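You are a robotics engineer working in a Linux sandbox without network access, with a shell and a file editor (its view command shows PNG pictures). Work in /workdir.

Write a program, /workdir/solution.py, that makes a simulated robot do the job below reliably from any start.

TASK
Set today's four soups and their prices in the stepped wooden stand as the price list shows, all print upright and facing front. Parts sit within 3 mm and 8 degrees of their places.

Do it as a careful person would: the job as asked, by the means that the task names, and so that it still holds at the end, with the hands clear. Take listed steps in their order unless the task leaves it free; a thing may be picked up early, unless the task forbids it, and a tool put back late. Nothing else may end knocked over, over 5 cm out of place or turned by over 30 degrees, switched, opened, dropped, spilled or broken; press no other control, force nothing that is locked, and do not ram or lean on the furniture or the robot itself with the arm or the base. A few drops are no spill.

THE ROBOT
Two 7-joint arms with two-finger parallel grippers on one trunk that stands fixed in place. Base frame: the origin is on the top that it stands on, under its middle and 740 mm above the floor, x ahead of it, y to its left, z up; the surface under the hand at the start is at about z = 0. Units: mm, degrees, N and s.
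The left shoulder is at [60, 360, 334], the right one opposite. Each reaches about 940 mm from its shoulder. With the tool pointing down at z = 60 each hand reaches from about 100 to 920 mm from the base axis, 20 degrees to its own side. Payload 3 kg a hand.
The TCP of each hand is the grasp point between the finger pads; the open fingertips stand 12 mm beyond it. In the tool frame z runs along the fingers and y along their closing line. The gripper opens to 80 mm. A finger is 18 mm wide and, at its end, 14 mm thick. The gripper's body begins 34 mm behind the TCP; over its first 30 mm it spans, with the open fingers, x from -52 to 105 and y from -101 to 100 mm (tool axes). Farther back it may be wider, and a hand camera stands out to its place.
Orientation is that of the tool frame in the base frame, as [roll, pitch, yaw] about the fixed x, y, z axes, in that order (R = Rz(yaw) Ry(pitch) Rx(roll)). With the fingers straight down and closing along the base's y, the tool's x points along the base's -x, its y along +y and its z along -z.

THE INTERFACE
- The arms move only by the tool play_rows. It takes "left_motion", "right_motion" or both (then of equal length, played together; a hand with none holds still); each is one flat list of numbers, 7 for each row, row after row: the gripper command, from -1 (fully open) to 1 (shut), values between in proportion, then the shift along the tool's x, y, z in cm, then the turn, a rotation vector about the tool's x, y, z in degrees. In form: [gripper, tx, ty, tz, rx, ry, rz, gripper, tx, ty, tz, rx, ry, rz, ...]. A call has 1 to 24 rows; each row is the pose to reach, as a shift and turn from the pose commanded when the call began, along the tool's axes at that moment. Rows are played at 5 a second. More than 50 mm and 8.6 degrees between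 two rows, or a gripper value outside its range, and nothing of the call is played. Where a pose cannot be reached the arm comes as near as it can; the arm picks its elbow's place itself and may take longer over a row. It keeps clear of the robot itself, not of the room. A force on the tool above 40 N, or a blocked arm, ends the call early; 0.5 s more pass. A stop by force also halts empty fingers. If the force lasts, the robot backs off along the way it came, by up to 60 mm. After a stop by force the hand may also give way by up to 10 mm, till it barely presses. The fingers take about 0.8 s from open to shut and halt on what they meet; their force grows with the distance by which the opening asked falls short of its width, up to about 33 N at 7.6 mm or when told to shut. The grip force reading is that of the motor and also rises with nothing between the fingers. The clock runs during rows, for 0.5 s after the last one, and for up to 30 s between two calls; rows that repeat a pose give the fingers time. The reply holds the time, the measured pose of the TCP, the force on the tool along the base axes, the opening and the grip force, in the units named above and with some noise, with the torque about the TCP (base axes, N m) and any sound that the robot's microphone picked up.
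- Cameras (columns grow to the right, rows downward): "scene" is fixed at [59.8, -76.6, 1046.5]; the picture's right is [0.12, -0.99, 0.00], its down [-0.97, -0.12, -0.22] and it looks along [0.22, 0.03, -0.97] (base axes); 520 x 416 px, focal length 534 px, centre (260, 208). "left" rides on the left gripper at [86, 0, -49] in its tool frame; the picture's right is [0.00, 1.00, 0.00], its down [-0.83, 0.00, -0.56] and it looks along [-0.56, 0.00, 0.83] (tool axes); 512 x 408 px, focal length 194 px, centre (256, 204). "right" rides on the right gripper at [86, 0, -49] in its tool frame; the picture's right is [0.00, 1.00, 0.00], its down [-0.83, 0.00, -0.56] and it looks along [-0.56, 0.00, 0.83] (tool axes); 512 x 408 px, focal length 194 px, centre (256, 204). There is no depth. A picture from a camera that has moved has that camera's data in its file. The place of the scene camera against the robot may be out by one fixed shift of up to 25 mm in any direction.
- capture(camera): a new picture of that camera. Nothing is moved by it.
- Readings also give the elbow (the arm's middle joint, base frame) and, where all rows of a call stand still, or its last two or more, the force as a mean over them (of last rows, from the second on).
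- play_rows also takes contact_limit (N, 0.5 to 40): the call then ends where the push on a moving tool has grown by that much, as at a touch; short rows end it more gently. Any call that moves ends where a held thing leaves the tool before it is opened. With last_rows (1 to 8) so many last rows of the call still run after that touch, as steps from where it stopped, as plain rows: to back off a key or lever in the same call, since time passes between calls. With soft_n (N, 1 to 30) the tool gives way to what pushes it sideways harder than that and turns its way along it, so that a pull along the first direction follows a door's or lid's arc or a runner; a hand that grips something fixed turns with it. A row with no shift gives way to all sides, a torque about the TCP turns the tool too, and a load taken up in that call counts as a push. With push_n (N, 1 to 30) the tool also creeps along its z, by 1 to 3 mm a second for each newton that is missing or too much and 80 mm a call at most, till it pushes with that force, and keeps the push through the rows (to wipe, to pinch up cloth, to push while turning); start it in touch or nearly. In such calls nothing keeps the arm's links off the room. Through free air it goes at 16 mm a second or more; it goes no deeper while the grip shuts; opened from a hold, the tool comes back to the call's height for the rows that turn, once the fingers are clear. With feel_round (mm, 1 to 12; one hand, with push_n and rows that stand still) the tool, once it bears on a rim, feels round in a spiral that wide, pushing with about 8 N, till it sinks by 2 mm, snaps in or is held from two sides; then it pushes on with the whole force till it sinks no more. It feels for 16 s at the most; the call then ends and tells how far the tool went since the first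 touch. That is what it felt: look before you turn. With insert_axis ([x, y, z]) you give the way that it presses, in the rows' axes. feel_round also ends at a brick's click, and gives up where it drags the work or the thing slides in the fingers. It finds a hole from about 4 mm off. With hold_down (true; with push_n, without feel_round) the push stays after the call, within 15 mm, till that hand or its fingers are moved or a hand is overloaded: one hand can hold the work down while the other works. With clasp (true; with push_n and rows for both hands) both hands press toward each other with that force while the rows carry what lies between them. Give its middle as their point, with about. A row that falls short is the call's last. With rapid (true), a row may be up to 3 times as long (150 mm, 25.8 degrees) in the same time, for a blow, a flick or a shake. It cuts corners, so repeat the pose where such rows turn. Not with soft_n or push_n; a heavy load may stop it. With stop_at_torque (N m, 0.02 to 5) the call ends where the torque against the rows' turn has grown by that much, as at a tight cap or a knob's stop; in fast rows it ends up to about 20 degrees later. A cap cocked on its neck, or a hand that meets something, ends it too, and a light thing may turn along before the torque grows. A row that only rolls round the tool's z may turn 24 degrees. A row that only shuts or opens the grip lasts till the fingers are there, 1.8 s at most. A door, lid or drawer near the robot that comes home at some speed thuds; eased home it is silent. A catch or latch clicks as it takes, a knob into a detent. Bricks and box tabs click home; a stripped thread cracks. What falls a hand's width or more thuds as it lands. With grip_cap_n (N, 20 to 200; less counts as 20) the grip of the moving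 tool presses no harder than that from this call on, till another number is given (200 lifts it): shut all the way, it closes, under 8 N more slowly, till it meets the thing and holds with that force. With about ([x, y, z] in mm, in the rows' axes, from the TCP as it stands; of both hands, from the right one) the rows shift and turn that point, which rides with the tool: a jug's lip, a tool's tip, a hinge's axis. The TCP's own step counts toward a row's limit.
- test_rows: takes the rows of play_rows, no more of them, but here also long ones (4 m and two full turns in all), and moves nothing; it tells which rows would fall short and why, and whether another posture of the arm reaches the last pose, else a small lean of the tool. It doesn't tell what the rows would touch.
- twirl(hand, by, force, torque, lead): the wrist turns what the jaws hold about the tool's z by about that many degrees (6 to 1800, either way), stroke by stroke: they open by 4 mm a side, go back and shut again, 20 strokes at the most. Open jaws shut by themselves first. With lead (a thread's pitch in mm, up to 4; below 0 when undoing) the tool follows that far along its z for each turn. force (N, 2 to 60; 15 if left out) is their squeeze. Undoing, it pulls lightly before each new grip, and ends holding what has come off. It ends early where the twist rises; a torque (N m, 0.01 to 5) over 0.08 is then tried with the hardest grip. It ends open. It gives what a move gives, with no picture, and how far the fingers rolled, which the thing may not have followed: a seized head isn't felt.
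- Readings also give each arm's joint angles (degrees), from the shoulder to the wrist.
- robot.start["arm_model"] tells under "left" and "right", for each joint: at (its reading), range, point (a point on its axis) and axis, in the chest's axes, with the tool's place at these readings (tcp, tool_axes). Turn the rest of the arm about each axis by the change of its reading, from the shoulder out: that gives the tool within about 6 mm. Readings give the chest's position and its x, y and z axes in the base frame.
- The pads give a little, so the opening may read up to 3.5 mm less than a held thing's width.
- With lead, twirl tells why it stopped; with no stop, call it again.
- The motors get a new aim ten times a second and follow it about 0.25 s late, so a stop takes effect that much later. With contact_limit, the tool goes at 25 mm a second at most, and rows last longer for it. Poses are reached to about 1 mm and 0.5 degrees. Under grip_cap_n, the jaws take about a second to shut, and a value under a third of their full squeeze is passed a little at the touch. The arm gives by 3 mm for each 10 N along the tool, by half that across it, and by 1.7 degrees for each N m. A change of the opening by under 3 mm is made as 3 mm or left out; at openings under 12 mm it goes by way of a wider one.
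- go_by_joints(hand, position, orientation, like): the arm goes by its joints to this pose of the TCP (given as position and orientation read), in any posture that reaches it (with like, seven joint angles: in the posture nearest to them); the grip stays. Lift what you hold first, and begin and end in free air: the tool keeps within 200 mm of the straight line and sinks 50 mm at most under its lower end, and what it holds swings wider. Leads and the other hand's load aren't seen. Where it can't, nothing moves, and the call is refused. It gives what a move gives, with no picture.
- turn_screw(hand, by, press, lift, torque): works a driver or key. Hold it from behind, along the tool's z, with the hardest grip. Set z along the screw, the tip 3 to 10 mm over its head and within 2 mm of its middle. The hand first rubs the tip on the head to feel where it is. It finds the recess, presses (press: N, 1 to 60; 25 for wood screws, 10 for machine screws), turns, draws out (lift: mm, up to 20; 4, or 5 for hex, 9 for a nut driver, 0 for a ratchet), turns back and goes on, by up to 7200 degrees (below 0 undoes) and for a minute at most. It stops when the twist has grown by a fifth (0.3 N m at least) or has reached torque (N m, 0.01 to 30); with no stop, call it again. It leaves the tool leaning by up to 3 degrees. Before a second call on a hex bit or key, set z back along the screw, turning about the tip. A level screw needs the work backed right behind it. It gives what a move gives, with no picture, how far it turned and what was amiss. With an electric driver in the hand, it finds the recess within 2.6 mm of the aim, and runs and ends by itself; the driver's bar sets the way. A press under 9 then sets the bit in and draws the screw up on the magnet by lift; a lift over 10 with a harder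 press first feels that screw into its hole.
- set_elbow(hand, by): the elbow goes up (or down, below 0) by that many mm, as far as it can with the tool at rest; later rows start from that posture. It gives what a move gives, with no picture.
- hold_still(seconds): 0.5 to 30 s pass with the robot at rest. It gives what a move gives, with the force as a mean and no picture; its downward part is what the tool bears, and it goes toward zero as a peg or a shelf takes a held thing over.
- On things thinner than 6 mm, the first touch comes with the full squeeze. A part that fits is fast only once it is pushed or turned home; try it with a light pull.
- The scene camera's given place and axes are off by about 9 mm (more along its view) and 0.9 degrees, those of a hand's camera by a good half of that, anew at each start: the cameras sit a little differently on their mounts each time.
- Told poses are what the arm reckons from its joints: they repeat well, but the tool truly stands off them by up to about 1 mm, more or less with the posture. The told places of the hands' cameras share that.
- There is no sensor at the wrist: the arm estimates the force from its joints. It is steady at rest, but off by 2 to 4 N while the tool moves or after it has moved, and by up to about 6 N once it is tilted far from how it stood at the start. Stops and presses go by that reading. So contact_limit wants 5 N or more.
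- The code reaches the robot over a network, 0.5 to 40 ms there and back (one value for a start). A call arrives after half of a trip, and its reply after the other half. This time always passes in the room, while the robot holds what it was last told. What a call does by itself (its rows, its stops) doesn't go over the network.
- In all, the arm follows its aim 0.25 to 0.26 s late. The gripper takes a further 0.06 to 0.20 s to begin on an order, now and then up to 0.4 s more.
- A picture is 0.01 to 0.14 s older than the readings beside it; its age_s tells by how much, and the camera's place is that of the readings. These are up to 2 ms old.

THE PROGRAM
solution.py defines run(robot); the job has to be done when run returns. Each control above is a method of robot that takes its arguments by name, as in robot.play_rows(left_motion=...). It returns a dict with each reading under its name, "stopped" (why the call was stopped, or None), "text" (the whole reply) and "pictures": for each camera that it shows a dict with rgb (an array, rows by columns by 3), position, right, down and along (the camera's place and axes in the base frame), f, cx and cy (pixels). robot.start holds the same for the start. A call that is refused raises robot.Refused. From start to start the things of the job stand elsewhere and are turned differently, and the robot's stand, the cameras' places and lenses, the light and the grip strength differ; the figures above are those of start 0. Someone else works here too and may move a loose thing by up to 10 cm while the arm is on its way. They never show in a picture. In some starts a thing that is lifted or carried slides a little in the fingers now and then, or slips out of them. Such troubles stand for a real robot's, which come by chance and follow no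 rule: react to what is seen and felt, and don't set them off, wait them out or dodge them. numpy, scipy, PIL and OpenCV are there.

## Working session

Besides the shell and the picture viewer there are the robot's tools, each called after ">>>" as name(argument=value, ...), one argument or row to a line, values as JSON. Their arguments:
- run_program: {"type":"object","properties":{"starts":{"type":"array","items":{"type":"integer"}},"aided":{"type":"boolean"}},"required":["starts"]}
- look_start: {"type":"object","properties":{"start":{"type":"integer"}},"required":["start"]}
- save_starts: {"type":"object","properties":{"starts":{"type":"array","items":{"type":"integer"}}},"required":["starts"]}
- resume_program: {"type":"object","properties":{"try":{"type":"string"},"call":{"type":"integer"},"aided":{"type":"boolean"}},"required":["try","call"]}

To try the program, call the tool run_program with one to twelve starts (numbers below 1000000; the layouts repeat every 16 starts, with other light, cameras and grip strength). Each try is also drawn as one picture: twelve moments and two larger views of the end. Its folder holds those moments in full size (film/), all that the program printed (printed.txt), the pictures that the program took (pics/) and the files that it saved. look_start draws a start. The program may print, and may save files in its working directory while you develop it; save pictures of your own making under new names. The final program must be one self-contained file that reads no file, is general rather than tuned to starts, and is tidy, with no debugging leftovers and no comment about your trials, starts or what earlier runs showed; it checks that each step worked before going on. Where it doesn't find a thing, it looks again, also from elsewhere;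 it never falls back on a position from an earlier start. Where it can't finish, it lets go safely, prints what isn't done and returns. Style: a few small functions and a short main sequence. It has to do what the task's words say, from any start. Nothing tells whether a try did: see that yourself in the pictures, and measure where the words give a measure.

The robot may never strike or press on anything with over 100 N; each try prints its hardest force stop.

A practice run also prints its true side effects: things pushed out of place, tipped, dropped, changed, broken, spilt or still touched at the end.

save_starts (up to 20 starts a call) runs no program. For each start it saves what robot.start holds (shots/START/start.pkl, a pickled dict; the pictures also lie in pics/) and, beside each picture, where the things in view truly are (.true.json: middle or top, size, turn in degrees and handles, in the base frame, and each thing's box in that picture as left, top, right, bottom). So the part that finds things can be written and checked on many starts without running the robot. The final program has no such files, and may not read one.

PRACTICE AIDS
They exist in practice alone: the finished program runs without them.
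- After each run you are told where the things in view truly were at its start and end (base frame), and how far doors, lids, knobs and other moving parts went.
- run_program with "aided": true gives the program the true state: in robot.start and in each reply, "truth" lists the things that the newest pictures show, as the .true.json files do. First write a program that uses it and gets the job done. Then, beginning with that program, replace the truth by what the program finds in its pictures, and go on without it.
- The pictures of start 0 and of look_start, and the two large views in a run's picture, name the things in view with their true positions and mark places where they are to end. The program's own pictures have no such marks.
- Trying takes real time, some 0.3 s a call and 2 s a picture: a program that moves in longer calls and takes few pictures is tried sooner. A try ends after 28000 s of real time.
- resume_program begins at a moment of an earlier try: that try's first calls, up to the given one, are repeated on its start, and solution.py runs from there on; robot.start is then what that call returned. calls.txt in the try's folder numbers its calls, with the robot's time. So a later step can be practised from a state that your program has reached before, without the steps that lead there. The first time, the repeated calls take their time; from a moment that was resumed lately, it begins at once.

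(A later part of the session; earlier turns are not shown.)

View /tmp/b.png

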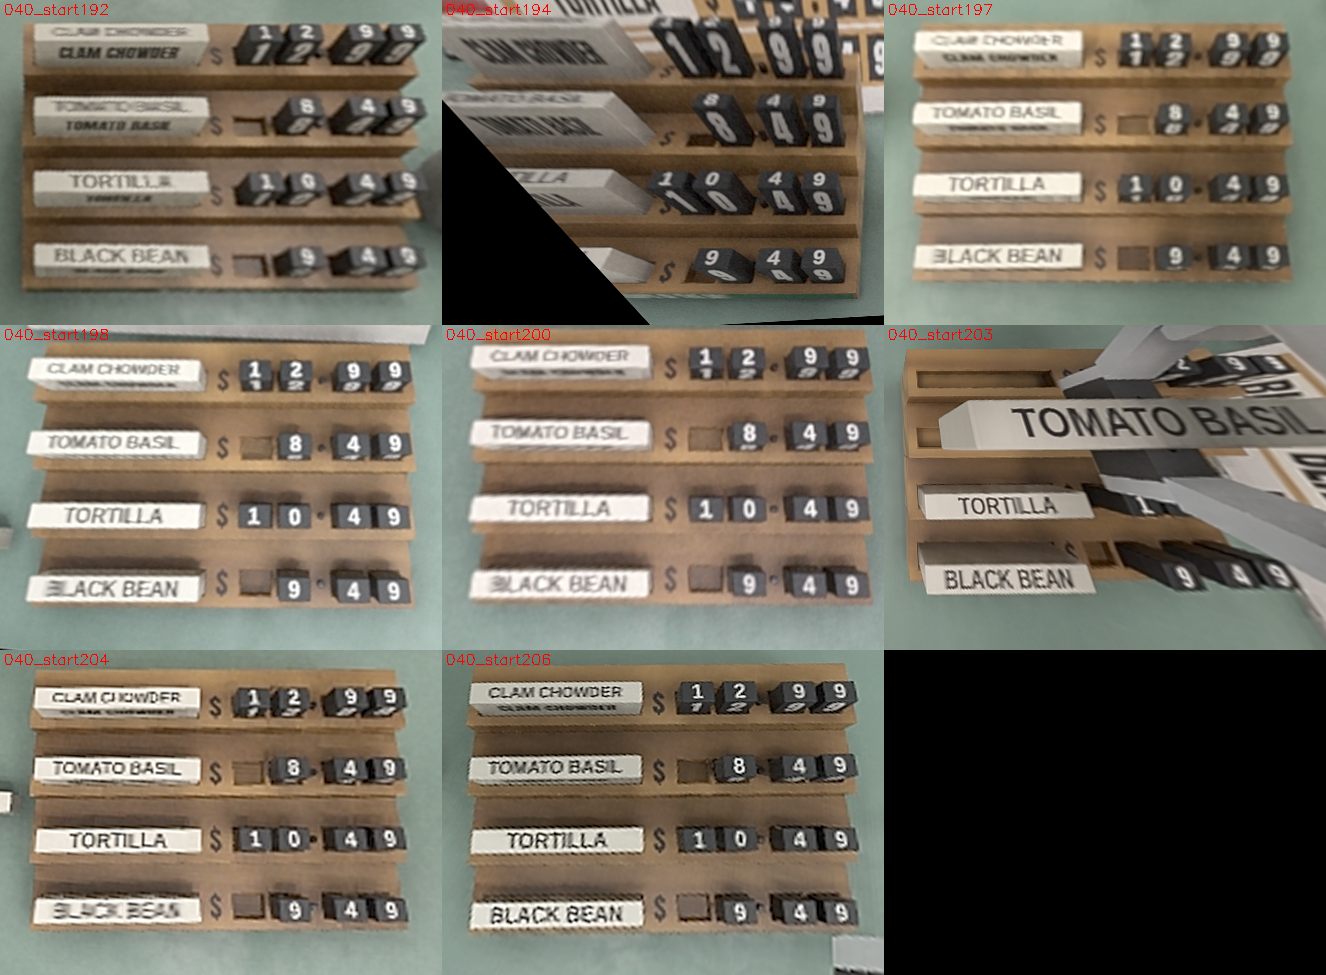

